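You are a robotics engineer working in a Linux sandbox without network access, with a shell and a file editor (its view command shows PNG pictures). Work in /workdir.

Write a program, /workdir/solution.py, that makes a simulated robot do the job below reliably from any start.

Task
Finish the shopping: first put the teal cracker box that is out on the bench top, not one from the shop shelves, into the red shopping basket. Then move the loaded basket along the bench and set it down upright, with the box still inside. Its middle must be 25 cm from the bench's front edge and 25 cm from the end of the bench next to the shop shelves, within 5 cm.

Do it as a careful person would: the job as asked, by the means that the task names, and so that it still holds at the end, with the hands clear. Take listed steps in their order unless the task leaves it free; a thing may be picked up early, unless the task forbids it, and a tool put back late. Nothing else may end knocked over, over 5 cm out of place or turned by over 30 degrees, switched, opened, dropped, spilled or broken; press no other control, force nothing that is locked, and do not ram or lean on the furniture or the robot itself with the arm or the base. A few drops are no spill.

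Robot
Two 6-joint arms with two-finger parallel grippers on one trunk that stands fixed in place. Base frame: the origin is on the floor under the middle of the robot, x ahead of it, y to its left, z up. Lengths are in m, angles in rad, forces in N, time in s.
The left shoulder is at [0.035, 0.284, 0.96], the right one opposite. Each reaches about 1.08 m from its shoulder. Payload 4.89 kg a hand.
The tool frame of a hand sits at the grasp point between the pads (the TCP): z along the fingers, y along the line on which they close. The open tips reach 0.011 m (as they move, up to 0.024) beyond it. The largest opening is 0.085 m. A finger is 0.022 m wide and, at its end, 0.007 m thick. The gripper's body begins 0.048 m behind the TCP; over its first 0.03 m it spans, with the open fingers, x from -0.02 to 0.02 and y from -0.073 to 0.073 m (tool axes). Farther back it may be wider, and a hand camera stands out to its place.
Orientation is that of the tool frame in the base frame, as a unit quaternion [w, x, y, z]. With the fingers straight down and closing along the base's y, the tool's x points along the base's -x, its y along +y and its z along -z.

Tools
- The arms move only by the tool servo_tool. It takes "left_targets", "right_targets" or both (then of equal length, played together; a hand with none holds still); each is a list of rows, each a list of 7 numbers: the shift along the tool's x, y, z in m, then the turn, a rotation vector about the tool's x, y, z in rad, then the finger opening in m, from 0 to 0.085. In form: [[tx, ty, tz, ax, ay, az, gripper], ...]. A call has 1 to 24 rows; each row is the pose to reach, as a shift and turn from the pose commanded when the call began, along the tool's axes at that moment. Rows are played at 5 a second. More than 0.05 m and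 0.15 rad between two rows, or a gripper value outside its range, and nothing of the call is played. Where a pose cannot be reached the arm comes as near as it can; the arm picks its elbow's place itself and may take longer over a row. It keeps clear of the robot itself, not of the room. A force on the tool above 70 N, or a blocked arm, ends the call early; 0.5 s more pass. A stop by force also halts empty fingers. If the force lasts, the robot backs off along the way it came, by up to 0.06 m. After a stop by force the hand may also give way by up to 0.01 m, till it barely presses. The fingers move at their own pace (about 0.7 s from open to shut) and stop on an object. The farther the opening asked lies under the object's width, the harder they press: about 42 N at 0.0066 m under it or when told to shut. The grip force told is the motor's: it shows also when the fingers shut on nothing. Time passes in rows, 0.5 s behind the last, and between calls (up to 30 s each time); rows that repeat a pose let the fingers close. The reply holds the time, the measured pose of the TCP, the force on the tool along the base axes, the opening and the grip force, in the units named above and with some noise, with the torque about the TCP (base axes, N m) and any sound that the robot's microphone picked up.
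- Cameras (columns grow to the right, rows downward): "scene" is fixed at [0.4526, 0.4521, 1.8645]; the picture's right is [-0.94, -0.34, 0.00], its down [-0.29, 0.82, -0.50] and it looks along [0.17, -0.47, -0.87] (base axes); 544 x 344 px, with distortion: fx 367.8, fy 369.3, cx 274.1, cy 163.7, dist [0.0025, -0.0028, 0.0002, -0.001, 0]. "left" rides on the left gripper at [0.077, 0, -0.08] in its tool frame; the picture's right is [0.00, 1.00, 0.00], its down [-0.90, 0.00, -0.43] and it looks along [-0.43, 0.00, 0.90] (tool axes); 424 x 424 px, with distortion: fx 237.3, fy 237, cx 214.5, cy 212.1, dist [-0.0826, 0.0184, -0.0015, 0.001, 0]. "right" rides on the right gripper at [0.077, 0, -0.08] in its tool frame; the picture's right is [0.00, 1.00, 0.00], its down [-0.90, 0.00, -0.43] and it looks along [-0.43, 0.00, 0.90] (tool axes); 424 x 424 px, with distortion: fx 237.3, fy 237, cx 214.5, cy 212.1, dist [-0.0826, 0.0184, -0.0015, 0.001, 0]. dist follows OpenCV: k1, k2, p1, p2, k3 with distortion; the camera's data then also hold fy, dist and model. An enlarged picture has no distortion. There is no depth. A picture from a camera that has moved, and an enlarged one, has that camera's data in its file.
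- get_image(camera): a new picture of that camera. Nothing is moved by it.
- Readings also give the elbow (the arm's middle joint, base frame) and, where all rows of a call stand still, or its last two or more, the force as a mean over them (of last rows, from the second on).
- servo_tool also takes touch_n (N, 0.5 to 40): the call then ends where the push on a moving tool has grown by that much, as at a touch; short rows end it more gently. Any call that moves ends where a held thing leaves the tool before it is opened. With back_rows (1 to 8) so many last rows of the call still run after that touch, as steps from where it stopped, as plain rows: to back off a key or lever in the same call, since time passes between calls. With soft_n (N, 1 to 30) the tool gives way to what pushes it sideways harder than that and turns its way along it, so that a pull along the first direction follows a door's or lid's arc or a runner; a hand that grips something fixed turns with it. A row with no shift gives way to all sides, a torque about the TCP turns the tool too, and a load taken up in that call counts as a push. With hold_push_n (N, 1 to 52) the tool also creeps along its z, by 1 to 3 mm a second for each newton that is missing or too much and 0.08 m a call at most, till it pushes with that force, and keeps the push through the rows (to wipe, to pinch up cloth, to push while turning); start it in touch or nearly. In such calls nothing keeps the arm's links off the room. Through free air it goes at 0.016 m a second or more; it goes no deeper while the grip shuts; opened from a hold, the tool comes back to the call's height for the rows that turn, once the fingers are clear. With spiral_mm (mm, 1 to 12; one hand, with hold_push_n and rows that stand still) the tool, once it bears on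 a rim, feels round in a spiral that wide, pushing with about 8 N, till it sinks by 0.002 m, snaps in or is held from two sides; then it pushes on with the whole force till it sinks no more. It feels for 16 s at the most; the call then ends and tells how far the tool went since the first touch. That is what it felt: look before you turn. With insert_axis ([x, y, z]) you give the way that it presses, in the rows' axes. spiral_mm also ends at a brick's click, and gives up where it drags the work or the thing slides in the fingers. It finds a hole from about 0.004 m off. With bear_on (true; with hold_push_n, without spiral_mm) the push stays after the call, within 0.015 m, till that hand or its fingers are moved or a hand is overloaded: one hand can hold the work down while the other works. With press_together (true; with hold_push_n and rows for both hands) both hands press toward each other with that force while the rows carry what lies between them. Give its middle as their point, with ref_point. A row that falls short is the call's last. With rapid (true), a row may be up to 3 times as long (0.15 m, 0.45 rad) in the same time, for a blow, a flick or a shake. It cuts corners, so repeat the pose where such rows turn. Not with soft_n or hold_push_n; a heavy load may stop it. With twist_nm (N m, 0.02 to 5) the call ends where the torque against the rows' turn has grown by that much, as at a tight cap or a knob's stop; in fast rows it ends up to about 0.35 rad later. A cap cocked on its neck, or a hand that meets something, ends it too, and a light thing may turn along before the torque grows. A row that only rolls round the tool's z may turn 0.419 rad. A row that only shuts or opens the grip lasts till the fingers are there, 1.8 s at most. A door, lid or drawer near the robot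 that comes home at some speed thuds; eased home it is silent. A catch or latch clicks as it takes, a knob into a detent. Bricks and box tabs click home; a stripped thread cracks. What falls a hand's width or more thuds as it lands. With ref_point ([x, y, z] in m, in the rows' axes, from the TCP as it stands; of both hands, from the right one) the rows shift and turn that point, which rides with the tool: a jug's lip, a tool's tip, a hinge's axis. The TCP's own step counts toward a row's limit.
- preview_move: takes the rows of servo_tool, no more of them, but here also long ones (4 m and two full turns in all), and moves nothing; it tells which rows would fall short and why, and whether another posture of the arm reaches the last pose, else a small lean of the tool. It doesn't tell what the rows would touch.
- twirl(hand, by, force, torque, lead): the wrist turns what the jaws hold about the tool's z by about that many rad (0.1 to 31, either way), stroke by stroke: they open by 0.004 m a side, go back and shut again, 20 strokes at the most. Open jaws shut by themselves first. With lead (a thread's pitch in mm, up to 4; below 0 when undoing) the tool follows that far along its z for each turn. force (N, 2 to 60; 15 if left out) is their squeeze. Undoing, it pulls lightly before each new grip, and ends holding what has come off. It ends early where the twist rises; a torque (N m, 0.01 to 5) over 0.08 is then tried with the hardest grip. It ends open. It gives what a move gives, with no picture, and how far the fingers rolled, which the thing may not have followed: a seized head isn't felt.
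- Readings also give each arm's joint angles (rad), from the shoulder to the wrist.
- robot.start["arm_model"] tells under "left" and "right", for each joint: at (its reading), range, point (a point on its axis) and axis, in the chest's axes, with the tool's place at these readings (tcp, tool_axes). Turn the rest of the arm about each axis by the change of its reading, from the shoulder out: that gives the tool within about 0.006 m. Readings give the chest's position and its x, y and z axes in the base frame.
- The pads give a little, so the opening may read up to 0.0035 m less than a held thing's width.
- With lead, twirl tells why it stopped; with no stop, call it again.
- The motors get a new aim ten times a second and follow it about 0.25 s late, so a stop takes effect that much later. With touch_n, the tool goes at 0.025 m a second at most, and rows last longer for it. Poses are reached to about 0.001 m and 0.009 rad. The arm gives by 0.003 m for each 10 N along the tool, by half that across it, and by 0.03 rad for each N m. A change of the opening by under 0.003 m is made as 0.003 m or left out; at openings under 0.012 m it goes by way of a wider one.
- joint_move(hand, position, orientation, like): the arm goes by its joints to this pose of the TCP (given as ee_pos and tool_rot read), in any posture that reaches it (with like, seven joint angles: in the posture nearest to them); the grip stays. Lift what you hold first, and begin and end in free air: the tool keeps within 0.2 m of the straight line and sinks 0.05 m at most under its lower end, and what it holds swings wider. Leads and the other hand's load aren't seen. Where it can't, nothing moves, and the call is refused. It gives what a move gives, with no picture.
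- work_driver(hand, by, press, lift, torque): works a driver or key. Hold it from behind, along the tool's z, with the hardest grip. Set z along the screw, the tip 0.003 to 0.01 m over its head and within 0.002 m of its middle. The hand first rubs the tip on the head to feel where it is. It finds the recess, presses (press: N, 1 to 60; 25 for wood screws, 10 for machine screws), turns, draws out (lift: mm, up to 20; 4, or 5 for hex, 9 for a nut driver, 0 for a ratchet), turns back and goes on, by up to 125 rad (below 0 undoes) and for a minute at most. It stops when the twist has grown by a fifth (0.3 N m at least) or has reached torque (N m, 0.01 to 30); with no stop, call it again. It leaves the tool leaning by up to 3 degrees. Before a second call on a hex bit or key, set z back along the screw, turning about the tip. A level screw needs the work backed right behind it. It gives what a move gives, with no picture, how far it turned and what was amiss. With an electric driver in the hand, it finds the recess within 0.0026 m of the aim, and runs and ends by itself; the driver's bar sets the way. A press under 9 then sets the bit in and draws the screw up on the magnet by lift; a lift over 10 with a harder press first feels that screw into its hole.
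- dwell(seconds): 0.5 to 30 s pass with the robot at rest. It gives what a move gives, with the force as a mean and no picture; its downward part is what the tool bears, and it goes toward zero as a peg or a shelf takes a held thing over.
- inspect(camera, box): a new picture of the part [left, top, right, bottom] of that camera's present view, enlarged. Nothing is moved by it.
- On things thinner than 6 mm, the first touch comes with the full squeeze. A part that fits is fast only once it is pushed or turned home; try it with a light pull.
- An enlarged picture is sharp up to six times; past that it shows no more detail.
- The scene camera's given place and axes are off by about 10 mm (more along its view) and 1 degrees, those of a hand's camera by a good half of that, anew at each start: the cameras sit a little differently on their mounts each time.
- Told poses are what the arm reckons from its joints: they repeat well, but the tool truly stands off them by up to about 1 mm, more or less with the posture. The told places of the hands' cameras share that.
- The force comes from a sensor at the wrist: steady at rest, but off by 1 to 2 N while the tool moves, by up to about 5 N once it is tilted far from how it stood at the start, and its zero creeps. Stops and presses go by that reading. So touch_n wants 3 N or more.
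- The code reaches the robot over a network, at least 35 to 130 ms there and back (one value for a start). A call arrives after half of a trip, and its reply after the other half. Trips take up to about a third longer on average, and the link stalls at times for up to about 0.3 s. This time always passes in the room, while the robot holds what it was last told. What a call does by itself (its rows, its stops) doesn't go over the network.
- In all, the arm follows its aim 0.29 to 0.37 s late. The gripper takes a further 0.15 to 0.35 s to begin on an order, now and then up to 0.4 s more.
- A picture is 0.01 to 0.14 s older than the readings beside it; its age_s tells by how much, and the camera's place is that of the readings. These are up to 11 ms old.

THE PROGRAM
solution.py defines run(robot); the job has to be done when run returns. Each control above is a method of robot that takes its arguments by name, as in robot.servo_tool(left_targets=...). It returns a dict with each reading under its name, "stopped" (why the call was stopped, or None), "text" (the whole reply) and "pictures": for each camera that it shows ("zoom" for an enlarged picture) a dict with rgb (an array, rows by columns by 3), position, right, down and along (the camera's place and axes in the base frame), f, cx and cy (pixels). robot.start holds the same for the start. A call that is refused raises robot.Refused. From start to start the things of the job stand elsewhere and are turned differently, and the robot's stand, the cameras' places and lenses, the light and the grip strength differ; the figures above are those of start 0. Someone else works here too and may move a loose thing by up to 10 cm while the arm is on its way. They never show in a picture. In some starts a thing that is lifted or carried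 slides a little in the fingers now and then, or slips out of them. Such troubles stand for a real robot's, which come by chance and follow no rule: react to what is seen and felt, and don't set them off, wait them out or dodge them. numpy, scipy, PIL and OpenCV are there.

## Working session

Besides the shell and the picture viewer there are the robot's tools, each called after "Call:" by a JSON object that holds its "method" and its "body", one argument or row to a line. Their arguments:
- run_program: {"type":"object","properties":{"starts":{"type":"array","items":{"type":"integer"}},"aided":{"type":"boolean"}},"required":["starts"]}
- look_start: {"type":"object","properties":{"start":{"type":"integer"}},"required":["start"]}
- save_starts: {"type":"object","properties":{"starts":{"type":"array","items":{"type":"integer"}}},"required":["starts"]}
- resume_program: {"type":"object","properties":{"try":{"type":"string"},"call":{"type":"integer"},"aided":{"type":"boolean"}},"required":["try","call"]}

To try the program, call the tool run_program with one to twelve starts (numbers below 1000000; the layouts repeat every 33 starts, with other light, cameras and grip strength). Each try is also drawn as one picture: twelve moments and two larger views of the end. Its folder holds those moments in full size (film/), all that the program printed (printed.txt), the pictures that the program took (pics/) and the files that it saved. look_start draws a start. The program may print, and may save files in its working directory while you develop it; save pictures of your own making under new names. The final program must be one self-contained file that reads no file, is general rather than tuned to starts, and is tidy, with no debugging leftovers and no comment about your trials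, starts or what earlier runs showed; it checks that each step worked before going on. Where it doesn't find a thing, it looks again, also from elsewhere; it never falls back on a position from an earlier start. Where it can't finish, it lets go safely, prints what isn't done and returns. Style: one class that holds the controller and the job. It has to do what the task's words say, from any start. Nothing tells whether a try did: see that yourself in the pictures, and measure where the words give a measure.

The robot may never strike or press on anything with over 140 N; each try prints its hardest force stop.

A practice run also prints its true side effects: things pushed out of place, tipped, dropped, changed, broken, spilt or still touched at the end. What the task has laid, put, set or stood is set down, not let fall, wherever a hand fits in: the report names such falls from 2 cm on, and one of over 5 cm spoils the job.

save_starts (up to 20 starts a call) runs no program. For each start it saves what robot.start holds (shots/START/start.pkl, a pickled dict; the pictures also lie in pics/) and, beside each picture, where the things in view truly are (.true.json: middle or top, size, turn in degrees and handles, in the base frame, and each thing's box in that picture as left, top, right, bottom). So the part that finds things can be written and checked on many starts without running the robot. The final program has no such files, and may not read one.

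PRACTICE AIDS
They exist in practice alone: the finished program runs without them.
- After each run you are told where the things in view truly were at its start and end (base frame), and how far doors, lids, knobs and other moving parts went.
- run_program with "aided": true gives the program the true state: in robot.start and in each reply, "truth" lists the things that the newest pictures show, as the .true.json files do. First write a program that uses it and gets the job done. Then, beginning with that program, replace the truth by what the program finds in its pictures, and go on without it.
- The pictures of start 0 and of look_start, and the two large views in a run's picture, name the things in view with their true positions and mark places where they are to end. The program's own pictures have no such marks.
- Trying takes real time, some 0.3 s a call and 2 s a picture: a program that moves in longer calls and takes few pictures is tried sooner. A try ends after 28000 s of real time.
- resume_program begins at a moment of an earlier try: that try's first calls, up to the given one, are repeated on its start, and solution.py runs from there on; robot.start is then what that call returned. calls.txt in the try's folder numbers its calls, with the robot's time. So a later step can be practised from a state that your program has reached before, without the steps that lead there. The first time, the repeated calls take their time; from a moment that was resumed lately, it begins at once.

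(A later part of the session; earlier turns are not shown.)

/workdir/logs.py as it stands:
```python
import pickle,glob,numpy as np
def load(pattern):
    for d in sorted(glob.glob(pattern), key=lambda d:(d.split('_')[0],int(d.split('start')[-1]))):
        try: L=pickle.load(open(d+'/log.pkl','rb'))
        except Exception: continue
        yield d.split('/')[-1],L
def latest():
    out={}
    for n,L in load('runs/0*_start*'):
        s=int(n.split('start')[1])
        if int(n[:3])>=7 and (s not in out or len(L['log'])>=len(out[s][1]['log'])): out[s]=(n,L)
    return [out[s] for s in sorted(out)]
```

```bash
cd /workdir && cat runs/011_start0/say.txt | cut -c1-260; cat runs/011_start0/calls.txt | cut -c1-200 | head -80
```

```text
   sight 1 (0.23, ([0.754, 0.111, 0.86], 92), 0.43, 0.79, 0.0)
   sight 1 (0.127, ([0.736, -0.319, 0.924], 31), 1.02, 0.58, 0.01)
   6.9 survey        box ([0.736, -0.319, 0.924], 31) 0.212 ([0.654, -0.327, 0.966], 34.0, 0) bas ([0.754, 0.111, 0.86], 92) ([0.752, 0.11, 0.975], 91.0, 0)
   sight 3 (0.23, ([0.751, 0.109, 0.86], 92), 1.0, 0.78, 0.02)
   sight 3 (0.212, ([0.653, -0.331, 0.966], -145), 1.03, 0.5, 0.0)
   sight 4 (0.212, ([0.655, -0.327, 0.966], -145), 1.03, 0.82, 0.0)
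  24.9 find_things   box ([0.655, -0.327, 0.966], -145) 0.212 ([0.654, -0.327, 0.966], 34.0, 0) bas ([0.751, 0.109, 0.86], 92) ([0.752, 0.11, 0.975], 91.0, 0)
   sight 5 (0.212, ([0.656, -0.326, 0.966], -145), 1.02, 0.81, 0.0)
  36.2 box_moved     box ([0.656, -0.326, 0.966], -145) 0.212 ([0.654, -0.327, 0.966], 34.0, 0) bas ([0.751, 0.109, 0.86], 92) ([0.752, 0.11, 0.975], 91.0, 0)
  43.4 reach_for     r:Fz-1.5 w0.0853 g0.1 box ([0.656, -0.326, 0.966], -145) 0.212 ([0.654, -0.327, 0.966], 34.0, 0) bas ([0.751, 0.109, 0.86], 92) ([0.752, 0.11, 0.975], 91.0, 0)
   sight 6 (0.212, ([0.654, -0.327, 0.966], -145), 0.56, 0.73, 0.0)
  43.4 box_moved     r:Fz-1.5 w0.0853 g0.1 box ([0.654, -0.327, 0.966], -145) 0.212 ([0.654, -0.327, 0.966], 34.0, 0) bas ([0.751, 0.109, 0.86], 92) ([0.752, 0.11, 0.975], 91.0, 0)
  48.7 grip_box      r:Fz-0.9 w0.0503 g22.0 box ([0.656, -0.326, 0.966], -145) 0.212 ([0.654, -0.327, 0.966], 35.0, 0) bas ([0.751, 0.109, 0.86], 92) ([0.752, 0.11, 0.975], 91.0, 0)
   sight 7 (0.23, ([0.752, 0.112, 0.86], 92), 1.01, 0.78, 0.02)
  48.7 basket_moved  r:Fz-0.9 w0.0503 g22.0 box ([0.656, -0.326, 0.966], -145) 0.212 ([0.654, -0.327, 0.966], 35.0, 0) bas ([0.752, 0.112, 0.86], 92) ([0.752, 0.11, 0.975], 91.0, 0)
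  52.7 bring         r:Fz-6.4 w0.05 g21.8 box ([0.656, -0.326, 0.966], -145) 0.212 ([0.654, -0.327, 1.24], 35.0, 0) bas ([0.752, 0.112, 0.86], 92) ([0.752, 0.11, 0.975], 91.0, 0)
   sight 8 (0.23, ([0.752, 0.112, 0.86], 92), 1.01, 0.78, 0.02)
  52.7 basket_moved  r:Fz-6.4 w0.05 g21.8 box ([0.656, -0.326, 0.966], -145) 0.212 ([0.654, -0.327, 1.24], 35.0, 0) bas ([0.752, 0.112, 0.86], 92) ([0.752, 0.11, 0.975], 91.0, 0)
  57.9 bring         r:Fz-5.8 w0.05 g22.0 box ([0.656, -0.326, 0.966], -145) 0.212 ([0.71, 0.064, 1.241], 65.0, 0) bas ([0.752, 0.112, 0.86], 92) ([0.752, 0.11, 0.975], 91.0, 0)
   sight 9 (0.23, ([0.751, 0.112, 0.86], 92), 0.64, 0.8, 0.0)
  57.9 basket_moved  r:Fz-5.8 w0.05 g22.0 box ([0.656, -0.326, 0.966], -145) 0.212 ([0.71, 0.064, 1.241], 65.0, 0) bas ([0.751, 0.112, 0.86], 92) ([0.752, 0.11, 0.975], 91.0, 0)
  68.8 bring         r:Fz-5.4 w0.05 g22.3 box ([0.656, -0.326, 0.966], -145) 0.212 ([0.75, 0.111, 1.01], 65.0, 0) bas ([0.751, 0.112, 0.86], 92) ([0.752, 0.11, 0.975], 91.0, 0)
   stop stopped in row 12 (right hand): the force on the tool changed by as much as was asked; the None
  76.3 set_down      r:Fz1.7 w0.0503 g22.2 box ([0.752, 0.112, 0.97], -115) 0.212 ([0.75, 0.111, 0.97], 65.0, 0) bas ([0.751, 0.112, 0.86], 92) ([0.752, 0.11, 0.975], 91.0, 0)
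  80.8 let_go        box ([0.752, 0.112, 0.97], -115) 0.212 ([0.75, 0.111, 0.97], 65.0, 0) bas ([0.751, 0.112, 0.86], 92) ([0.752, 0.11, 0.975], 91.0, 0)
   sight 10 (0.23, ([0.751, 0.112, 0.86], 91), 1.01, 0.68, 0.02)
   sight 10 (0.212, ([0.752, 0.112, 0.966], -117), 1.02, 0.53, 0.0)
  88.6 find_things   box ([0.752, 0.112, 0.966], -117) 0.212 ([0.75, 0.111, 0.97], 65.0, 0) bas ([0.751, 0.112, 0.86], 91) ([0.752, 0.11, 0.975], 91.0, 0)
   sight 12 (0.23, ([0.753, 0.11, 0.86], 92), 0.27, 0.58, 0.0)
  99.2 basket_moved  box ([0.753, 0.11, 0.966], -116) 0.212 ([0.75, 0.111, 0.97], 65.0, 0) bas ([0.753, 0.11, 0.86], 92) ([0.752, 0.11, 0.975], 91.0, 0)
 106.7 reach_for     l:Fz0.2 w0.0585 g0.0 r:Fz-0.4 w0.0581 g0.0 box ([0.753, 0.11, 0.966], -116) 0.212 ([0.75, 0.111, 0.97], 65.0, 0) bas ([0.753, 0.11, 0.86], 92) ([0.752, 0.11, 0.975], 91.0, 0)
   sight 14 (0.23, ([0.768, 0.111, 0.86], 92), 0.06, 0.53, 0.0)
 106.7 basket_moved  l:Fz0.2 w0.0585 g0.0 r:Fz-0.4 w0.0581 g0.0 box ([0.769, 0.11, 0.966], -116) 0.212 ([0.75, 0.111, 0.97], 65.0, 0) bas ([0.768, 0.111, 0.86], 92) ([0.752, 0.11, 0.975], 91.0, 0)
 112.6 bring         l:Fz-5.2 w0.0173 g39.3 r:Fz-7.5 w0.0163 g41.7 box ([0.769, 0.11, 0.966], -116) 0.212 ([0.75, 0.111, 1.0], 65.0, 0) bas ([0.753, 0.11, 0.86], 92) ([0.752, 0.109, 1.005], 91.0, 0)
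 116.4 bring         l:Fz-5.1 w0.0173 g39.4 r:Fz-7.2 w0.0163 g42.0 box ([0.769, 0.11, 0.966], -116) 0.212 ([0.711, 0.347, 1.0], 65.0, 0) bas ([0.753, 0.11, 0.86], 92) ([0.713, 0.346, 1.005], 92.0, 0)
   stop stopped in row 10 (right hand): the force on the tool changed by as much as was asked; the None
 125.6 set_down      l:Fz0.2 w0.018 g36.6 r:Fz0.9 w0.0163 g41.9 box ([0.73, 0.347, 0.966], -116) 0.212 ([0.711, 0.347, 0.97], 65.0, 0) bas ([0.714, 0.346, 0.86], 92) ([0.713, 0.346, 0.975], 92.0, 0)
 130.1 let_go        box ([0.73, 0.347, 0.966], -116) 0.212 ([0.711, 0.347, 0.97], 65.0, 0) bas ([0.714, 0.346, 0.86], 92) ([0.714, 0.346, 0.975], 92.0, 0)
   sight 15 (0.23, ([0.713, 0.346, 0.86], 92), 1.01, 0.68, 0.0)
   sight 15 (0.212, ([0.71, 0.347, 0.966], 65), 1.03, 0.7, 0.0)
 146.4 find_things   box ([0.71, 0.347, 0.966], 65) 0.212 ([0.711, 0.347, 0.97], 65.0, 0) bas ([0.713, 0.346, 0.86], 92) ([0.714, 0.346, 0.975], 92.0, 0)
 154.9 park          box ([0.71, 0.347, 0.966], 65) 0.212 ([0.711, 0.347, 0.97], 65.0, 0) bas ([0.713, 0.346, 0.86], 92) ([0.714, 0.346, 0.975], 92.0, 0)
corner [0.4635 0.596  0.86  ]
1 2.6 s servo_tool
2 2.6 s get_image
3 3.0 s get_image
4 3.4 s get_image
5 3.5 s get_image
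6 6.9 s servo_tool
7 7.0 s get_image
8 9.1 s servo_tool
9 14.7 s servo_tool
10 14.7 s get_image
11 21.7 s servo_tool
12 24.9 s servo_tool
13 25.0 s get_image
14 32.0 s servo_tool
15 36.2 s servo_tool
16 36.4 s get_image
17 37.7 s servo_tool
18 38.9 s dwell
19 43.4 s servo_tool
20 43.5 s get_image
21 46.9 s servo_tool
22 48.7 s servo_tool
23 48.8 s get_image
24 52.7 s servo_tool
25 52.8 s get_image
26 57.9 s servo_tool
27 58.0 s get_image
28 68.8 s servo_tool
29 69.9 s dwell
30 73.0 s servo_tool
31 74.2 s dwell
32 75.1 s servo_tool
33 76.3 s dwell
34 79.1 s servo_tool
35 80.8 s servo_tool
36 86.4 s servo_tool
37 87.6 s servo_tool
38 88.6 s servo_tool
39 88.6 s get_image
40 96.0 s servo_tool
41 99.2 s servo_tool
42 99.2 s get_image
43 99.4 s get_image
44 101.2 s servo_tool
45 102.4 s dwell
46 106.7 s servo_tool
47 106.8 s get_image
48 106.9 s get_image
49 110.5 s servo_tool
50 112.6 s servo_tool
51 116.4 s servo_tool
52 117.5 s dwell
53 120.1 s servo_tool
54 121.3 s dwell
55 122.3 s servo_tool
56 123.4 s dwell
57 124.4 s servo_tool
58 125.6 s dwell
59 128.4 s servo_tool
60 130.1 s servo_tool
61 135.7 s servo_tool
62 138.8 s servo_tool
63 144.4 s servo_tool
64 146.4 s servo_tool
65 146.4 s get_image
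66 152.9 s servo_tool
67 154.9 s servo_tool
```

View /workdir/runs/011_start0/film.png

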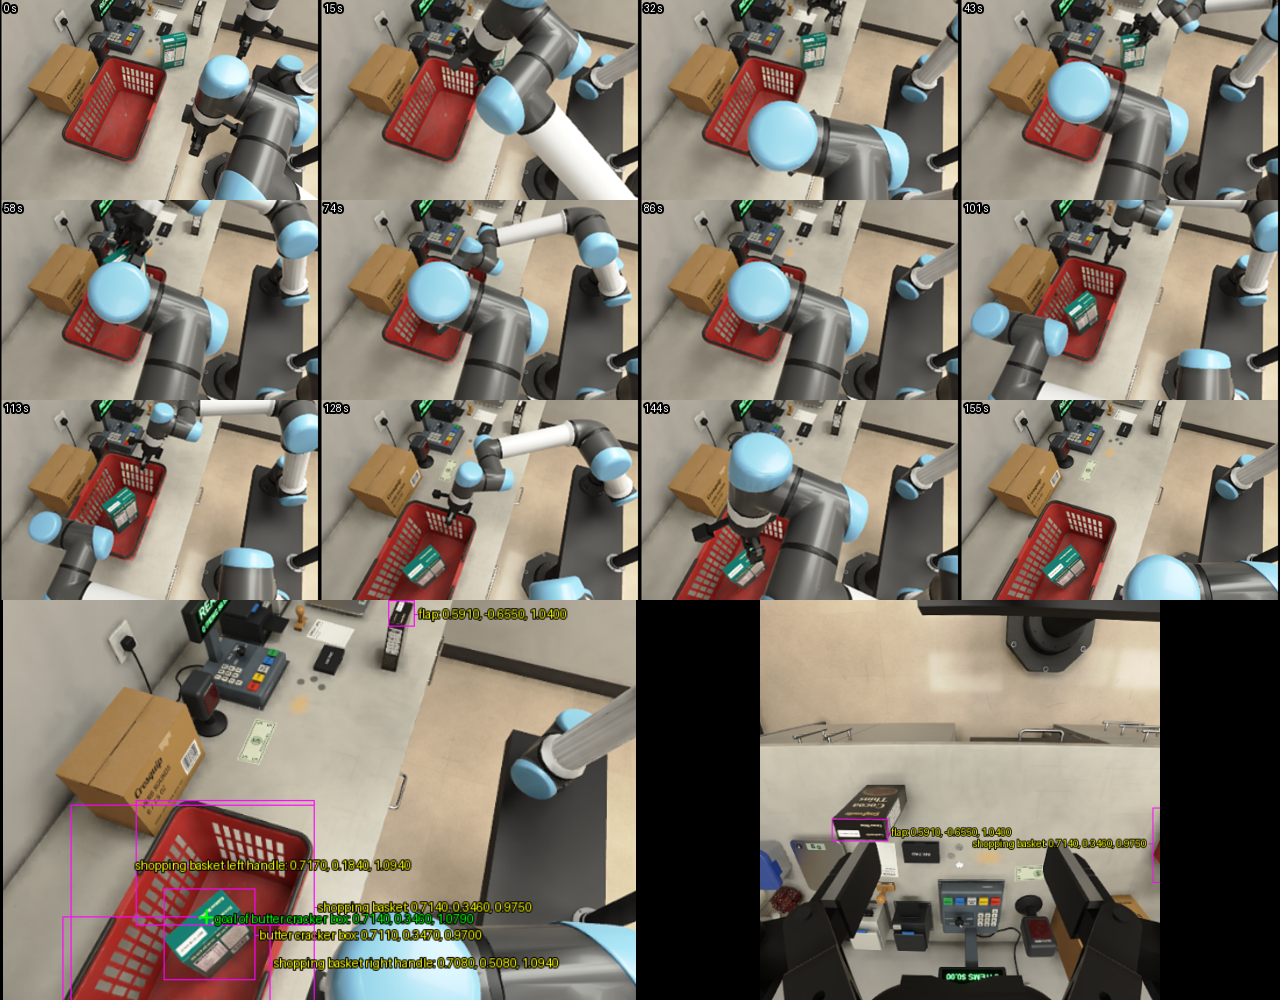

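Call:
{"method": "run_program", "body": {
  "starts": [9,10,26,27,28,29,30,31,32,33,34,35],
  "aided": true
}}

```text
start 9: the program ran to its end; ended at 155 s after 66 calls; force stops 0; side effects: none; picture: runs/012_start9/film.png
truly, at the start (base frame, m): butter cracker box middle [0.648, -0.283, 0.966], turned 10.0 degrees; shopping basket middle [0.724, 0.203, 0.975], turned -105.0 degrees; bench top top [0.911, -0.275, 0.86], turned -90.0 degrees; shopping basket right handle middle [0.683, 0.046, 1.094], turned to 90.0 degrees (shut 90.0, open -12.0)
truly, at the end (base frame, m): butter cracker box middle [0.774, 0.442, 0.97], turned 85.0 degrees; shopping basket middle [0.767, 0.434, 0.975], turned -90.0 degrees; bench top top [0.911, -0.275, 0.86], turned -90.0 degrees; flap middle [0.641, -0.555, 1.04], turned to -0.0 degrees (shut 0.0, open 170.0); shopping basket right handle middle [0.767, 0.272, 1.094], turned to 90.0 degrees (shut 90.0, open -12.0)
truly, parts that move: shopping basket right handle turns from 90 (shut) to -12 (open) degrees: 90 at the start, 90 to 90 on the way, 90 at the end; shopping basket left handle turns from 90 (shut) to -12 (open) degrees: 90 at the start, 90 to 90 on the way, 90 at the end; flap turns from 0 (shut) to 170 (open) degrees: -0 at the start, -0 to -0 on the way, -0 at the end; ink pad lid turns from 0 (shut) to 180 (open) degrees: -0 at the start, -0 to -0 on the way, -0 at the end; clear key slides from 0 (shut) to 3 (open) mm: -0 at the start, -0 to -0 on the way, -0 at the end; void key slides from 0 (shut) to 3 (open) mm: -0 at the start, -0 to -0 on the way, -0 at the end; no sale key slides from 0 (shut) to 3 (open) mm: -0 at the start, -0 to -0 on the way, -0 at the end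; cash drawer slides from 0 (shut) to 270 (open) mm: 0 at the start, 0 to 0 on the way, 0 at the end
Done: the box is in the basket, which stands 0.5 cm from its mark.

start 10: the program ran to its end; ended at 140 s after 65 calls; force stops 0; side effects: none; picture: runs/012_start10/film.png
truly, at the start (base frame, m): butter cracker box middle [0.585, -0.338, 0.966], turned 99.0 degrees; shopping basket middle [0.667, 0.05, 0.975], turned 90.0 degrees; bench top top [0.911, -0.275, 0.86], turned -90.0 degrees; shopping basket left handle middle [0.667, -0.112, 1.094], turned to 90.0 degrees (shut 90.0, open -12.0); shopping basket right handle middle [0.665, 0.212, 1.094], turned to 90.0 degrees (shut 90.0, open -12.0)
truly, at the end (base frame, m): butter cracker box middle [0.761, 0.447, 0.97], turned 54.0 degrees; shopping basket middle [0.762, 0.446, 0.975], turned 90.0 degrees; bench top top [0.911, -0.275, 0.86], turned -90.0 degrees; flap middle [0.641, -0.555, 1.04], turned to -0.0 degrees (shut 0.0, open 170.0); shopping basket left handle middle [0.761, 0.284, 1.094], turned to 90.0 degrees (shut 90.0, open -12.0)
truly, parts that move: shopping basket left handle turns from 90 (shut) to -12 (open) degrees: 90 at the start, 90 to 90 on the way, 90 at the end; shopping basket right handle turns from 90 (shut) to -12 (open) degrees: 90 at the start, 90 to 90 on the way, 90 at the end; flap turns from 0 (shut) to 170 (open) degrees: -0 at the start, -0 to -0 on the way, -0 at the end; ink pad lid turns from 0 (shut) to 180 (open) degrees: -0 at the start, -0 to -0 on the way, -0 at the end; cash drawer slides from 0 (shut) to 270 (open) mm: 0 at the start, 0 to 0 on the way, 0 at the end; total key slides from 0 (shut) to 3 (open) mm: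 -0 at the start, -0 to -0 on the way, -0 at the end; no sale key slides from 0 (shut) to 3 (open) mm: -0 at the start, -0 to -0 on the way, -0 at the end; cash key slides from 0 (shut) to 3 (open) mm: -0 at the start, -0 to -0 on the way, -0 at the end
Done: the box is in the basket, which stands 0.1 cm from its mark.

start 26: the program ran to its end; ended at 136 s after 64 calls; force stops 0; side effects: none; picture: runs/012_start26/film.png
truly, at the start (base frame, m): butter cracker box middle [0.553, -0.344, 0.966], turned -14.0 degrees; shopping basket middle [0.664, 0.019, 0.975], turned 16.0 degrees; bench top top [0.861, -0.325, 0.86], turned -90.0 degrees; shopping basket left handle middle [0.508, -0.025, 1.094], turned to 90.0 degrees (shut 90.0, open -12.0)
truly, at the end (base frame, m): butter cracker box middle [0.709, 0.388, 0.97], turned 1.0 degrees; shopping basket middle [0.709, 0.392, 0.975], turned 16.0 degrees; bench top top [0.861, -0.325, 0.86], turned -90.0 degrees; shopping basket left handle middle [0.553, 0.348, 1.094], turned to 90.0 degrees (shut 90.0, open -12.0); flap middle [0.591, -0.605, 1.04], turned to -0.0 degrees (shut 0.0, open 170.0)
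truly, parts that move: shopping basket left handle turns from 90 (shut) to -12 (open) degrees: 90 at the start, 90 to 90 on the way, 90 at the end; flap turns from 0 (shut) to 170 (open) degrees: -0 at the start, -0 to -0 on the way, -0 at the end; shopping basket right handle turns from 90 (shut) to -12 (open) degrees: 90 at the start, 90 to 90 on the way, 90 at the end; ink pad lid turns from 0 (shut) to 180 (open) degrees: -0 at the start, -0 to -0 on the way, -0 at the end; cash drawer slides from 0 (shut) to 270 (open) mm: 0 at the start, 0 to 0 on the way, 0 at the end; clear key slides from 0 (shut) to 3 (open) mm: -0 at the start, -0 to -0 on the way, -0 at the end; no sale key slides from 0 (shut) to 3 (open) mm: -0 at the start, -0 to -0 on the way, -0 at the end; void key slides from 0 (shut) to 3 (open) mm: -0 at the start, -0 to -0 on the way, -0 at the end
Done: the box is in the basket, which stands 0.1 cm from its mark.

start 27: the program ran to its end; ended at 141 s after 65 calls; force stops 0; side effects: none; picture: runs/012_start27/film.png
truly, at the start (base frame, m): butter cracker box middle [0.576, -0.5, 0.966], turned 175.0 degrees; shopping basket middle [0.694, -0.064, 0.975], turned 89.0 degrees; bench top top [0.861, -0.375, 0.86], turned -90.0 degrees; shopping basket right handle middle [0.697, 0.098, 1.094], turned to 90.0 degrees (shut 90.0, open -12.0); shopping basket left handle middle [0.689, -0.226, 1.094], turned to 90.0 degrees (shut 90.0, open -12.0)
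truly, at the end (base frame, m): butter cracker box middle [0.711, 0.343, 0.97], turned -141.0 degrees; shopping basket middle [0.71, 0.343, 0.975], turned 89.0 degrees; bench top top [0.861, -0.375, 0.86], turned -90.0 degrees; shopping basket right handle middle [0.713, 0.505, 1.094], turned to 90.0 degrees (shut 90.0, open -12.0); flap middle [0.591, -0.655, 1.04], turned to -0.0 degrees (shut 0.0, open 170.0); shopping basket left handle middle [0.705, 0.181, 1.094], turned to 90.0 degrees (shut 90.0, open -12.0)
truly, parts that move: shopping basket right handle turns from 90 (shut) to -12 (open) degrees: 90 at the start, 90 to 90 on the way, 90 at the end; shopping basket left handle turns from 90 (shut) to -12 (open) degrees: 90 at the start, 90 to 90 on the way, 90 at the end; flap turns from 0 (shut) to 170 (open) degrees: -0 at the start, -0 to -0 on the way, -0 at the end; ink pad lid turns from 0 (shut) to 180 (open) degrees: -0 at the start, -0 to -0 on the way, -0 at the end; cash key slides from 0 (shut) to 3 (open) mm: -0 at the start, -0 to -0 on the way, -0 at the end; total key slides from 0 (shut) to 3 (open) mm: -0 at the start, -0 to -0 on the way, -0 at the end; no sale key slides from 0 (shut) to 3 (open) mm: -0 at the start, -0 to -0 on the way, -0 at the end; cash drawer slides from 0 (shut) to 270 (open) mm: 0 at the start, 0 to 0 on the way, 0 at the end
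Done: the box is in the basket, which stands 0.6 cm from its mark.

start 28: the program ran to its end; ended at 146 s after 66 calls; force stops 0; side effects: none; picture: runs/012_start28/film.png
truly, at the start (base frame, m): butter cracker box middle [0.664, -0.289, 0.966], turned 80.0 degrees; shopping basket middle [0.794, 0.064, 0.975], turned 78.0 degrees; bench top top [0.911, -0.325, 0.86], turned -90.0 degrees; shopping basket left handle middle [0.758, -0.094, 1.094], turned to 90.0 degrees (shut 90.0, open -12.0)
truly, at the end (base frame, m): butter cracker box middle [0.764, 0.399, 0.97], turned 50.0 degrees; shopping basket middle [0.767, 0.4, 0.975], turned 78.0 degrees; bench top top [0.911, -0.325, 0.86], turned -90.0 degrees; flap middle [0.641, -0.605, 1.04], turned to -0.0 degrees (shut 0.0, open 170.0); shopping basket left handle middle [0.731, 0.242, 1.094], turned to 90.0 degrees (shut 90.0, open -12.0)
truly, parts that move: shopping basket left handle turns from 90 (shut) to -12 (open) degrees: 90 at the start, 90 to 90 on the way, 90 at the end; shopping basket right handle turns from 90 (shut) to -12 (open) degrees: 90 at the start, 90 to 90 on the way, 90 at the end; flap turns from 0 (shut) to 170 (open) degrees: -0 at the start, -0 to -0 on the way, -0 at the end; ink pad lid turns from 0 (shut) to 180 (open) degrees: -0 at the start, -0 to -0 on the way, -0 at the end; clear key slides from 0 (shut) to 3 (open) mm: -0 at the start, -0 to -0 on the way, -0 at the end; void key slides from 0 (shut) to 3 (open) mm: -0 at the start, -0 to -0 on the way, -0 at the end; no sale key slides from 0 (shut) to 3 (open) mm: -0 at the start, -0 to -0 on the way, -0 at the end; total key slides from 0 (shut) to 3 (open) mm: -0 at the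 start, -0 to -0 on the way, -0 at the end
Done: the box is in the basket, which stands 0.4 cm from its mark.

start 29: the program ran to its end; ended at 375 s after 191 calls; force stops 0; side effects: none; picture: runs/012_start29/film.png
truly, at the start (base frame, m): butter cracker box middle [0.656, -0.435, 0.966], turned 30.0 degrees; shopping basket middle [0.592, -0.116, 0.975], turned 89.0 degrees; bench top top [0.861, -0.375, 0.86], turned -90.0 degrees; shopping basket right handle middle [0.593, 0.046, 1.094], turned to 90.0 degrees (shut 90.0, open -12.0); shopping basket left handle middle [0.588, -0.278, 1.094], turned to 90.0 degrees (shut 90.0, open -12.0)
truly, at the end (base frame, m): butter cracker box middle [0.656, -0.435, 0.966], turned 30.0 degrees; shopping basket middle [0.592, -0.116, 0.975], turned 89.0 degrees; bench top top [0.861, -0.375, 0.86], turned -90.0 degrees; shopping basket left handle middle [0.588, -0.278, 1.094], turned to 90.0 degrees (shut 90.0, open -12.0); flap middle [0.591, -0.655, 1.04], turned to -0.0 degrees (shut 0.0, open 170.0)
truly, parts that move: shopping basket right handle turns from 90 (shut) to -12 (open) degrees: 90 at the start, 90 to 90 on the way, 90 at the end; shopping basket left handle turns from 90 (shut) to -12 (open) degrees: 90 at the start, 90 to 90 on the way, 90 at the end; flap turns from 0 (shut) to 170 (open) degrees: -0 at the start, -0 to -0 on the way, -0 at the end; ink pad lid turns from 0 (shut) to 180 (open) degrees: -0 at the start, -0 to -0 on the way, -0 at the end; total key slides from 0 (shut) to 3 (open) mm: -0 at the start, -0 to -0 on the way, -0 at the end; no sale key slides from 0 (shut) to 3 (open) mm: -0 at the start, -0 to -0 on the way, -0 at the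 end; cash key slides from 0 (shut) to 3 (open) mm: -0 at the start, -0 to -0 on the way, -0 at the end; clear key slides from 0 (shut) to 3 (open) mm: -0 at the start, -0 to -0 on the way, -0 at the end
Setback: the box has been moved.
Setback: the box has been moved.
Setback: the box has been moved.
Setback: the box has been moved.
Setback: the box has been moved.
Setback: the box has been moved.
Setback: the box has been moved.
Setback: the box has been moved.
Setback: the box has been moved.
Setback: the box has been moved.
Setback: the box has been moved.
Setback: the box has been moved.
Not done: the box is not in the basket, and the basket is not at its place.

start 30: the program ran to its end; ended at 166 s after 74 calls; force stops 0; side effects: none; picture: runs/012_start30/film.png
truly, at the start (base frame, m): butter cracker box middle [0.575, -0.439, 0.966], turned 149.0 degrees; shopping basket middle [0.552, -0.034, 0.975], turned 89.0 degrees; bench top top [0.811, -0.325, 0.86], turned -90.0 degrees; shopping basket right handle middle [0.555, 0.128, 1.094], turned to 90.0 degrees (shut 90.0, open -12.0); shopping basket left handle middle [0.547, -0.196, 1.094], turned to 90.0 degrees (shut 90.0, open -12.0)
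truly, at the end (base frame, m): butter cracker box middle [0.665, 0.395, 0.97], turned 149.0 degrees; shopping basket middle [0.665, 0.391, 0.975], turned 89.0 degrees; bench top top [0.811, -0.325, 0.86], turned -90.0 degrees; flap middle [0.541, -0.605, 1.04], turned to -0.0 degrees (shut 0.0, open 170.0); shopping basket right handle middle [0.668, 0.553, 1.094], turned to 90.0 degrees (shut 90.0, open -12.0); shopping basket left handle middle [0.66, 0.229, 1.094], turned to 90.0 degrees (shut 90.0, open -12.0); cocoa cookie box middle [0.541, -0.605, 0.95], turned -90.0 degrees
truly, parts that move: shopping basket right handle turns from 90 (shut) to -12 (open) degrees: 90 at the start, 90 to 90 on the way, 90 at the end; shopping basket left handle turns from 90 (shut) to -12 (open) degrees: 90 at the start, 90 to 90 on the way, 90 at the end; flap turns from 0 (shut) to 170 (open) degrees: -0 at the start, -0 to -0 on the way, -0 at the end; ink pad lid turns from 0 (shut) to 180 (open) degrees: -0 at the start, -0 to -0 on the way, -0 at the end; cash key slides from 0 (shut) to 3 (open) mm: -0 at the start, -0 to -0 on the way, -0 at the end; total key slides from 0 (shut) to 3 (open) mm: -0 at the start, -0 to -0 on the way, -0 at the end; no sale key slides from 0 (shut) to 3 (open) mm: -0 at the start, -0 to -0 on the way, -0 at the end; clear key slides from 0 (shut) to 3 (open) mm: -0 at the start, -0 to -0 on the way, -0 at the end
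Setback: the box is no longer where it was.
Done: the box is in the basket, which stands 0.7 cm from its mark.

start 31: the program ran to its end; ended at 487 s after 205 calls; force stops 0; side effects: none; picture: runs/012_start31/film.png
truly, at the start (base frame, m): butter cracker box middle [0.558, -0.312, 0.966], turned 32.0 degrees; shopping basket middle [0.684, 0.019, 0.975], turned -8.0 degrees; bench top top [0.911, -0.325, 0.86], turned -90.0 degrees; shopping basket left handle middle [0.524, 0.044, 1.094], turned to 90.0 degrees (shut 90.0, open -12.0)
truly, at the end (base frame, m): butter cracker box middle [0.689, 0.022, 0.97], turned 18.0 degrees; shopping basket middle [0.684, 0.019, 0.975], turned -8.0 degrees; bench top top [0.911, -0.325, 0.86], turned -90.0 degrees; flap middle [0.641, -0.605, 1.04], turned to -0.0 degrees (shut 0.0, open 170.0)
truly, parts that move: shopping basket left handle turns from 90 (shut) to -12 (open) degrees: 90 at the start, 90 to 90 on the way, 90 at the end; flap turns from 0 (shut) to 170 (open) degrees: -0 at the start, -0 to -0 on the way, -0 at the end; shopping basket right handle turns from 90 (shut) to -12 (open) degrees: 90 at the start, 90 to 90 on the way, 90 at the end; cash drawer slides from 0 (shut) to 270 (open) mm: 0 at the start, 0 to 0 on the way, 0 at the end; ink pad lid turns from 0 (shut) to 180 (open) degrees: -0 at the start, -0 to -0 on the way, -0 at the end; front case flap turns from 0 (shut) to 150 (open) degrees: -0 at the start, -0 to -0 on the way, -0 at the end; right case flap turns from 0 (shut) to 150 (open) degrees: -0 at the start, -0 to -0 on the way, -0 at the end; left case flap turns from 0 (shut) to 150 (open) degrees: -0 at the start, -0 to -0 on the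 way, -0 at the end
Setback: the basket is no longer where it was.
Setback: the basket is no longer where it was.
Setback: the basket is no longer where it was.
Setback: the basket is no longer where it was.
Setback: the basket is no longer where it was.
Setback: the basket is no longer where it was.
Setback: the basket is no longer where it was.
Setback: the basket is no longer where it was.
Setback: the basket is no longer where it was.
Setback: the basket is no longer where it was.
Setback: the basket is no longer where it was.
Not done: the loaded basket is not at its place.

start 32: the program ran to its end; ended at 145 s after 65 calls; force stops 0; side effects: none; picture: runs/012_start32/film.png
truly, at the start (base frame, m): butter cracker box middle [0.575, -0.274, 0.966], turned -22.0 degrees; shopping basket middle [0.596, 0.137, 0.975], turned 96.0 degrees; bench top top [0.811, -0.325, 0.86], turned -90.0 degrees; shopping basket right handle middle [0.577, 0.298, 1.094], turned to 90.0 degrees (shut 90.0, open -12.0); shopping basket left handle middle [0.612, -0.024, 1.094], turned to 90.0 degrees (shut 90.0, open -12.0)
truly, at the end (base frame, m): butter cracker box middle [0.668, 0.392, 0.97], turned -7.0 degrees; shopping basket middle [0.663, 0.389, 0.975], turned 96.0 degrees; bench top top [0.811, -0.325, 0.86], turned -90.0 degrees; shopping basket right handle middle [0.645, 0.55, 1.094], turned to 90.0 degrees (shut 90.0, open -12.0); flap middle [0.541, -0.605, 1.04], turned to -0.0 degrees (shut 0.0, open 170.0); shopping basket left handle middle [0.68, 0.228, 1.094], turned to 90.0 degrees (shut 90.0, open -12.0); cocoa cookie box middle [0.541, -0.605, 0.95], turned -90.0 degrees
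truly, parts that move: shopping basket right handle turns from 90 (shut) to -12 (open) degrees: 90 at the start, 90 to 90 on the way, 90 at the end; shopping basket left handle turns from 90 (shut) to -12 (open) degrees: 90 at the start, 90 to 90 on the way, 90 at the end; flap turns from 0 (shut) to 170 (open) degrees: -0 at the start, -0 to -0 on the way, -0 at the end; cash drawer slides from 0 (shut) to 270 (open) mm: 0 at the start, 0 to 0 on the way, 0 at the end; ink pad lid turns from 0 (shut) to 180 (open) degrees: -0 at the start, -0 to -0 on the way, -0 at the end; void key slides from 0 (shut) to 3 (open) mm: -0 at the start, -0 to -0 on the way, -0 at the end; clear key slides from 0 (shut) to 3 (open) mm: -0 at the start, -0 to -0 on the way, -0 at the end; no sale key slides from 0 (shut) to 3 (open) mm: -0 at the start, -0 to -0 on the way, -0 at the end
Done: the box is in the basket, which stands 0.5 cm from its mark.

start 33: the program ran to its end; ended at 149 s after 63 calls; force stops 0; side effects: none; picture: runs/012_start33/film.png
truly, at the start (base frame, m): butter cracker box middle [0.654, -0.327, 0.966], turned 34.0 degrees; shopping basket middle [0.752, 0.11, 0.975], turned 91.0 degrees; bench top top [0.861, -0.375, 0.86], turned -90.0 degrees
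truly, at the end (base frame, m): butter cracker box middle [0.711, 0.341, 0.97], turned 65.0 degrees; shopping basket middle [0.709, 0.344, 0.975], turned 92.0 degrees; bench top top [0.861, -0.375, 0.86], turned -90.0 degrees; shopping basket right handle middle [0.703, 0.505, 1.094], turned to 90.0 degrees (shut 90.0, open -12.0); flap middle [0.591, -0.655, 1.04], turned to -0.0 degrees (shut 0.0, open 170.0); shopping basket left handle middle [0.712, 0.182, 1.094], turned to 90.0 degrees (shut 90.0, open -12.0)
truly, parts that move: shopping basket right handle turns from 90 (shut) to -12 (open) degrees: 90 at the start, 90 to 90 on the way, 90 at the end; shopping basket left handle turns from 90 (shut) to -12 (open) degrees: 90 at the start, 90 to 90 on the way, 90 at the end; flap turns from 0 (shut) to 170 (open) degrees: -0 at the start, -0 to -0 on the way, -0 at the end; void key slides from 0 (shut) to 3 (open) mm: -0 at the start, -0 to -0 on the way, -0 at the end; clear key slides from 0 (shut) to 3 (open) mm: -0 at the start, -0 to -0 on the way, -0 at the end; ink pad lid turns from 0 (shut) to 180 (open) degrees: -0 at the start, -0 to -0 on the way, -0 at the end; no sale key slides from 0 (shut) to 3 (open) mm: -0 at the start, -0 to -0 on the way, -0 at the end; total key slides from 0 (shut) to 3 (open) mm: -0 at the start, -0 to -0 on the way, -0 at the end
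Done: the box is in the basket, which stands 0.7 cm from its mark.

start 34: the program ran to its end; ended at 142 s after 65 calls; force stops 0; side effects: none; picture: runs/012_start34/film.png
truly, at the start (base frame, m): butter cracker box middle [0.512, -0.372, 0.966], turned 153.0 degrees; shopping basket middle [0.609, 0.066, 0.975], turned -73.0 degrees; bench top top [0.861, -0.275, 0.86], turned -90.0 degrees; shopping basket left handle middle [0.564, 0.221, 1.094], turned to 90.0 degrees (shut 90.0, open -12.0); shopping basket right handle middle [0.656, -0.089, 1.094], turned to 90.0 degrees (shut 90.0, open -12.0)
truly, at the end (base frame, m): butter cracker box middle [0.705, 0.44, 0.97], turned -132.0 degrees; shopping basket middle [0.706, 0.444, 0.975], turned -73.0 degrees; bench top top [0.861, -0.275, 0.86], turned -90.0 degrees; flap middle [0.591, -0.555, 1.04], turned to -0.0 degrees (shut 0.0, open 170.0); shopping basket left handle middle [0.661, 0.599, 1.094], turned to 90.0 degrees (shut 90.0, open -12.0); shopping basket right handle middle [0.753, 0.289, 1.094], turned to 90.0 degrees (shut 90.0, open -12.0); cocoa cookie box middle [0.591, -0.555, 0.95], turned -90.0 degrees
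truly, parts that move: shopping basket left handle turns from 90 (shut) to -12 (open) degrees: 90 at the start, 90 to 90 on the way, 90 at the end; shopping basket right handle turns from 90 (shut) to -12 (open) degrees: 90 at the start, 90 to 90 on the way, 90 at the end; flap turns from 0 (shut) to 170 (open) degrees: -0 at the start, -0 to -0 on the way, -0 at the end; ink pad lid turns from 0 (shut) to 180 (open) degrees: -0 at the start, -0 to -0 on the way, -0 at the end; cash drawer slides from 0 (shut) to 270 (open) mm: 0 at the start, 0 to 0 on the way, 0 at the end; front case flap turns from 0 (shut) to 150 (open) degrees: -0 at the start, -0 to -0 on the way, -0 at the end; top bench drawer unit drawer slides from 0 (shut) to 495 (open) mm: 0 at the start, 0 to 0 on the way, 0 at the end; void key slides from 0 (shut) to 3 (open) mm: -0 at the start, -0 to -0 on the way, -0 at the end
Done: the box is in the basket, which stands 0.5 cm from its mark.

start 35: the program ran to its end; ended at 149 s after 67 calls; force stops 0; side effects: none; picture: runs/012_start35/film.png
truly, at the start (base frame, m): butter cracker box middle [0.652, -0.268, 0.966], turned -97.0 degrees; shopping basket middle [0.655, 0.07, 0.975], turned 98.0 degrees; bench top top [0.911, -0.275, 0.86], turned -90.0 degrees; shopping basket right handle middle [0.633, 0.23, 1.094], turned to 90.0 degrees (shut 90.0, open -12.0); shopping basket left handle middle [0.675, -0.091, 1.094], turned to 90.0 degrees (shut 90.0, open -12.0)
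truly, at the end (base frame, m): butter cracker box middle [0.752, 0.443, 0.97], turned -111.0 degrees; shopping basket middle [0.755, 0.452, 0.975], turned 98.0 degrees; bench top top [0.911, -0.275, 0.86], turned -90.0 degrees; flap middle [0.641, -0.555, 1.04], turned to -0.0 degrees (shut 0.0, open 170.0); shopping basket right handle middle [0.732, 0.612, 1.094], turned to 90.0 degrees (shut 90.0, open -12.0); shopping basket left handle middle [0.776, 0.291, 1.094], turned to 90.0 degrees (shut 90.0, open -12.0)
truly, parts that move: shopping basket right handle turns from 90 (shut) to -12 (open) degrees: 90 at the start, 90 to 90 on the way, 90 at the end; shopping basket left handle turns from 90 (shut) to -12 (open) degrees: 90 at the start, 90 to 90 on the way, 90 at the end; flap turns from 0 (shut) to 170 (open) degrees: -0 at the start, -0 to -0 on the way, -0 at the end; ink pad lid turns from 0 (shut) to 180 (open) degrees: -0 at the start, -0 to -0 on the way, -0 at the end; clear key slides from 0 (shut) to 3 (open) mm: -0 at the start, -0 to -0 on the way, -0 at the end; no sale key slides from 0 (shut) to 3 (open) mm: -0 at the start, -0 to -0 on the way, -0 at the end; void key slides from 0 (shut) to 3 (open) mm: -0 at the start, -0 to -0 on the way, -0 at the end; total key slides from 0 (shut) to 3 (open) mm: -0 at the start, -0 to -0 on the way, -0 at the end
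Done: the box is in the basket, which stands 0.7 cm from its mark.
```

```bash
cd /workdir && cat > showsay.sh <<'EOF'
#!/bin/bash
# showsay.sh RUN N starts...
r=$1; n=$2; shift; shift
for s in "$@"; do echo "== $s"; head -$n runs/${r}_start$s/say.txt | sed -e 's/[][(),]//g' | cut -c1-200; done
EOF
./showsay.sh 012 14 29 30; ./showsay.sh 012 40 31 | tail -12; cat devlib.py
```

```text
== 29
   sight 1 0.23 0.585 -0.116 0.86 89 0.42 0.8 0.0
   sight 1 0.212 0.651 -0.437 0.966 32 1.02 0.54 0.0
   6.8 survey        box 0.651 -0.437 0.966 32 0.212 0.656 -0.435 0.966 30.0 0 bas 0.585 -0.116 0.86 89 0.592 -0.116 0.975 89.0 0
   sight 3 0.23 0.595 -0.119 0.86 89 0.98 0.79 0.0
   sight 3 0.055 0.714 -0.643 0.888 -156 1.03 0.54 0.0
   sight 4 0.212 0.654 -0.438 0.966 -148 1.01 0.63 0.0
  28.6 find_things   box 0.654 -0.438 0.966 -148 0.212 0.656 -0.435 0.966 30.0 0 bas 0.595 -0.119 0.86 89 0.592 -0.116 0.975 89.0 0
   sight 5 0.212 0.656 -0.435 0.966 -150 1.01 0.69 0.0
  34.4 box_moved     box 0.656 -0.435 0.966 -150 0.212 0.656 -0.435 0.966 30.0 0 bas 0.595 -0.119 0.86 89 0.592 -0.116 0.975 89.0 0
  41.1 reach_for     r:Fz0.4 w0.0852 g0.0 box 0.656 -0.435 0.966 -150 0.212 0.656 -0.435 0.966 30.0 0 bas 0.595 -0.119 0.86 89 0.592 -0.116 0.975 89.0 0
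   sight 6 0.212 0.645 -0.44 0.966 -63 0.63 0.66 0.04
  41.1 box_moved     r:Fz0.4 w0.0852 g0.0 box 0.645 -0.44 0.966 -63 0.212 0.656 -0.435 0.966 30.0 0 bas 0.595 -0.119 0.86 89 0.592 -0.116 0.975 89.0 0
  41.1 grip_box      r:Fz0.4 w0.0852 g0.0 box 0.645 -0.44 0.966 -63 0.212 0.656 -0.435 0.966 30.0 0 bas 0.595 -0.119 0.86 89 0.592 -0.116 0.975 89.0 0
  42.7 set_down      r:Fz0.0 w0.0852 g0.1 box 0.645 -0.44 0.966 -63 0.212 0.656 -0.435 0.966 30.0 0 bas 0.595 -0.119 0.86 89 0.592 -0.116 0.975 89.0 0
== 30
   sight 1 0.23 0.553 -0.038 0.86 88 0.39 0.8 0.0
   sight 1 0.212 0.582 -0.444 0.966 -30 1.03 0.72 0.0
   6.9 survey        box 0.582 -0.444 0.966 -30 0.212 0.575 -0.439 0.966 149.0 0 bas 0.553 -0.038 0.86 88 0.552 -0.034 0.975 89.0 0
   sight 3 0.23 0.548 -0.033 0.86 88 1.01 0.77 0.0
   sight 3 0.212 0.573 -0.476 0.966 -19 0.55 0.65 0.02
   sight 4 0.127 0.608 -0.428 0.924 -31 1.02 0.65 0.0
  29.2 find_things   box 0.608 -0.428 0.924 -31 0.127 0.575 -0.439 0.966 149.0 0 bas 0.548 -0.033 0.86 88 0.552 -0.034 0.975 89.0 0
   sight 5 0.127 0.607 -0.46 0.924 -31 1.02 0.82 0.09
  35.2 box_moved     box 0.608 -0.428 0.924 -31 0.127 0.575 -0.439 0.966 149.0 0 bas 0.548 -0.033 0.86 88 0.552 -0.034 0.975 89.0 0
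  35.2 grip_box      box 0.608 -0.428 0.924 -31 0.127 0.575 -0.439 0.966 149.0 0 bas 0.548 -0.033 0.86 88 0.552 -0.034 0.975 89.0 0
  35.2 let_go        box 0.608 -0.428 0.924 -31 0.127 0.575 -0.439 0.966 149.0 0 bas 0.548 -0.033 0.86 88 0.552 -0.034 0.975 89.0 0
   sight 6 0.23 0.551 -0.032 0.86 89 0.99 0.77 0.0
   sight 6 0.212 0.534 -0.477 0.966 89 0.15 0.56 0.0
   sight 7 0.212 0.577 -0.441 0.966 -31 1.02 0.75 0.0
   sight 12 0.23 0.681 0.028 0.86 -5 0.02 0.54 0.1
  94.5 basket_moved  box 0.695 0.022 0.966 -164 0.212 0.689 0.022 0.97 18.0 0 bas 0.689 0.022 0.86 -8 0.684 0.019 0.975 -8.0 0
  94.5 let_go        box 0.695 0.022 0.966 -164 0.212 0.689 0.022 0.97 18.0 0 bas 0.689 0.022 0.86 -8 0.684 0.019 0.975 -8.0 0
   sight 13 0.23 0.689 0.019 0.86 -8 1.01 0.68 0.03
   sight 13 0.127 0.765 0.001 0.924 14 1.02 0.54 0.0
 107.1 find_things   box 0.765 0.001 0.924 14 0.127 0.689 0.022 0.97 18.0 0 bas 0.689 0.019 0.86 -8 0.684 0.019 0.975 -8.0 0
   sight 15 0.23 0.685 0.018 0.86 -9 0.02 0.57 0.0
 120.2 basket_moved  box 0.76 -0.002 0.924 13 0.127 0.689 0.022 0.97 18.0 0 bas 0.685 0.018 0.86 -9 0.684 0.019 0.975 -8.0 0
 127.8 reach_for     l:Fz0.2 w0.0584 g0.1 r:Fz0.1 w0.0584 g0.0 box 0.76 -0.002 0.924 13 0.127 0.689 0.022 0.97 18.0 0 bas 0.685 0.018 0.86 -9 0.684 0.019 0.975 -8.0 0
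   sight 17 0.23 0.872 -0.02 0.86 -17 0.07 0.51 0.22
 127.8 basket_moved  l:Fz0.2 w0.0584 g0.1 r:Fz0.1 w0.0584 g0.0 box 0.76 -0.002 0.924 13 0.127 0.689 0.022 0.97 18.0 0 bas 0.685 0.018 0.86 -9 0.684 0.019 0.975 -8.0 0
 130.3 set_down      l:Fz0.0 w0.0584 g0.1 r:Fz0.2 w0.0584 g0.0 box 0.76 -0.002 0.924 13 0.127 0.689 0.022 0.97 18.0 0 bas 0.685 0.018 0.86 -9 0.684 0.019 0.975 -8.0 0
exec(open('/workdir/dev/p0_head.py').read()+open('/workdir/dev/p1_see.py').read())
from logs import *
from mont import mont
BX,BS='butter cracker box','shopping basket'
def tpose(t):
    return level(t['centre'][0], t['centre'][1], t['centre'][2] if 'box' in t['name'] else BENCH_Z, np.radians(t['yaw']))
import os
mounts=pickle.load(open('mounts.pkl','rb'))
LIMB={}
def getview(L,s,e):
    h=e['hand']
    if (s,h) not in mounts:
        mounts[s,h]=camera_mount([L['start']['pictures'][h]]+[x['pic'] for x in L['log'] if x['hand']==h and x['tag']=='survey'],0.0853); pickle.dump(mounts,open('mounts.pkl','wb'))
    o=HANDS[1-HANDS.index(h)]
    limb=limb_from(L['start']['arm_model'][o],np.array(L['start']['chest position']))
    _,mid,rad=arm_at(limb,joints_for(limb,e['aim'][o])[0])
    bl=[placed(e['aim'][h],p) for p in finger_parts(e['reading'][h+'_gripper_width'])]+[m+1.7*r*BOX_CORNERS/BOX for m,r in zip(mid,rad)]
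    if e['tag'] in('over','lifted'): bl.append(placed(tpose(e['truth'][BX]),BOX_CORNERS*1.1))
    return view_from(e['pic'],mounts[s,h],bl)
def err(p,t):
    d=(p[:2,3]-t[:2,3])*1e3; a=(np.degrees(yaw_of(p)-yaw_of(t))+90)%180-90
    return np.array([*d,a])
def draw(v,items):
    im=np.clip(v.rgb,0,255).astype(np.uint8).copy(); im[~v.free]//=2
    for thing,pose,col in items:
        for w,pts in thing.parts:
            cv2.polylines(im,[cv2.convexHull(np.int32(np.clip(pixels(v.eye,v.matrix,placed(pose,pts)),-8000,8000)*16))],True,col,1,cv2.LINE_AA,4)
    return im
def score(vs,thing,pose):
    return sum(w*((coloured(v,thing)-thing.doubt)*v.free*outline(v,placed(pose,p))).sum() for v in vs for w,p in thing.parts)
from tab import truth as shot_truth
def true_corner(L,s):
    for T in [e['truth'] for e in L['log']][::-1]+[shot_truth(s%33)]:
        if 'bench top' in T: b=T['bench top']['top']; return np.array([b[0]-.401,b[1]+.975])
```

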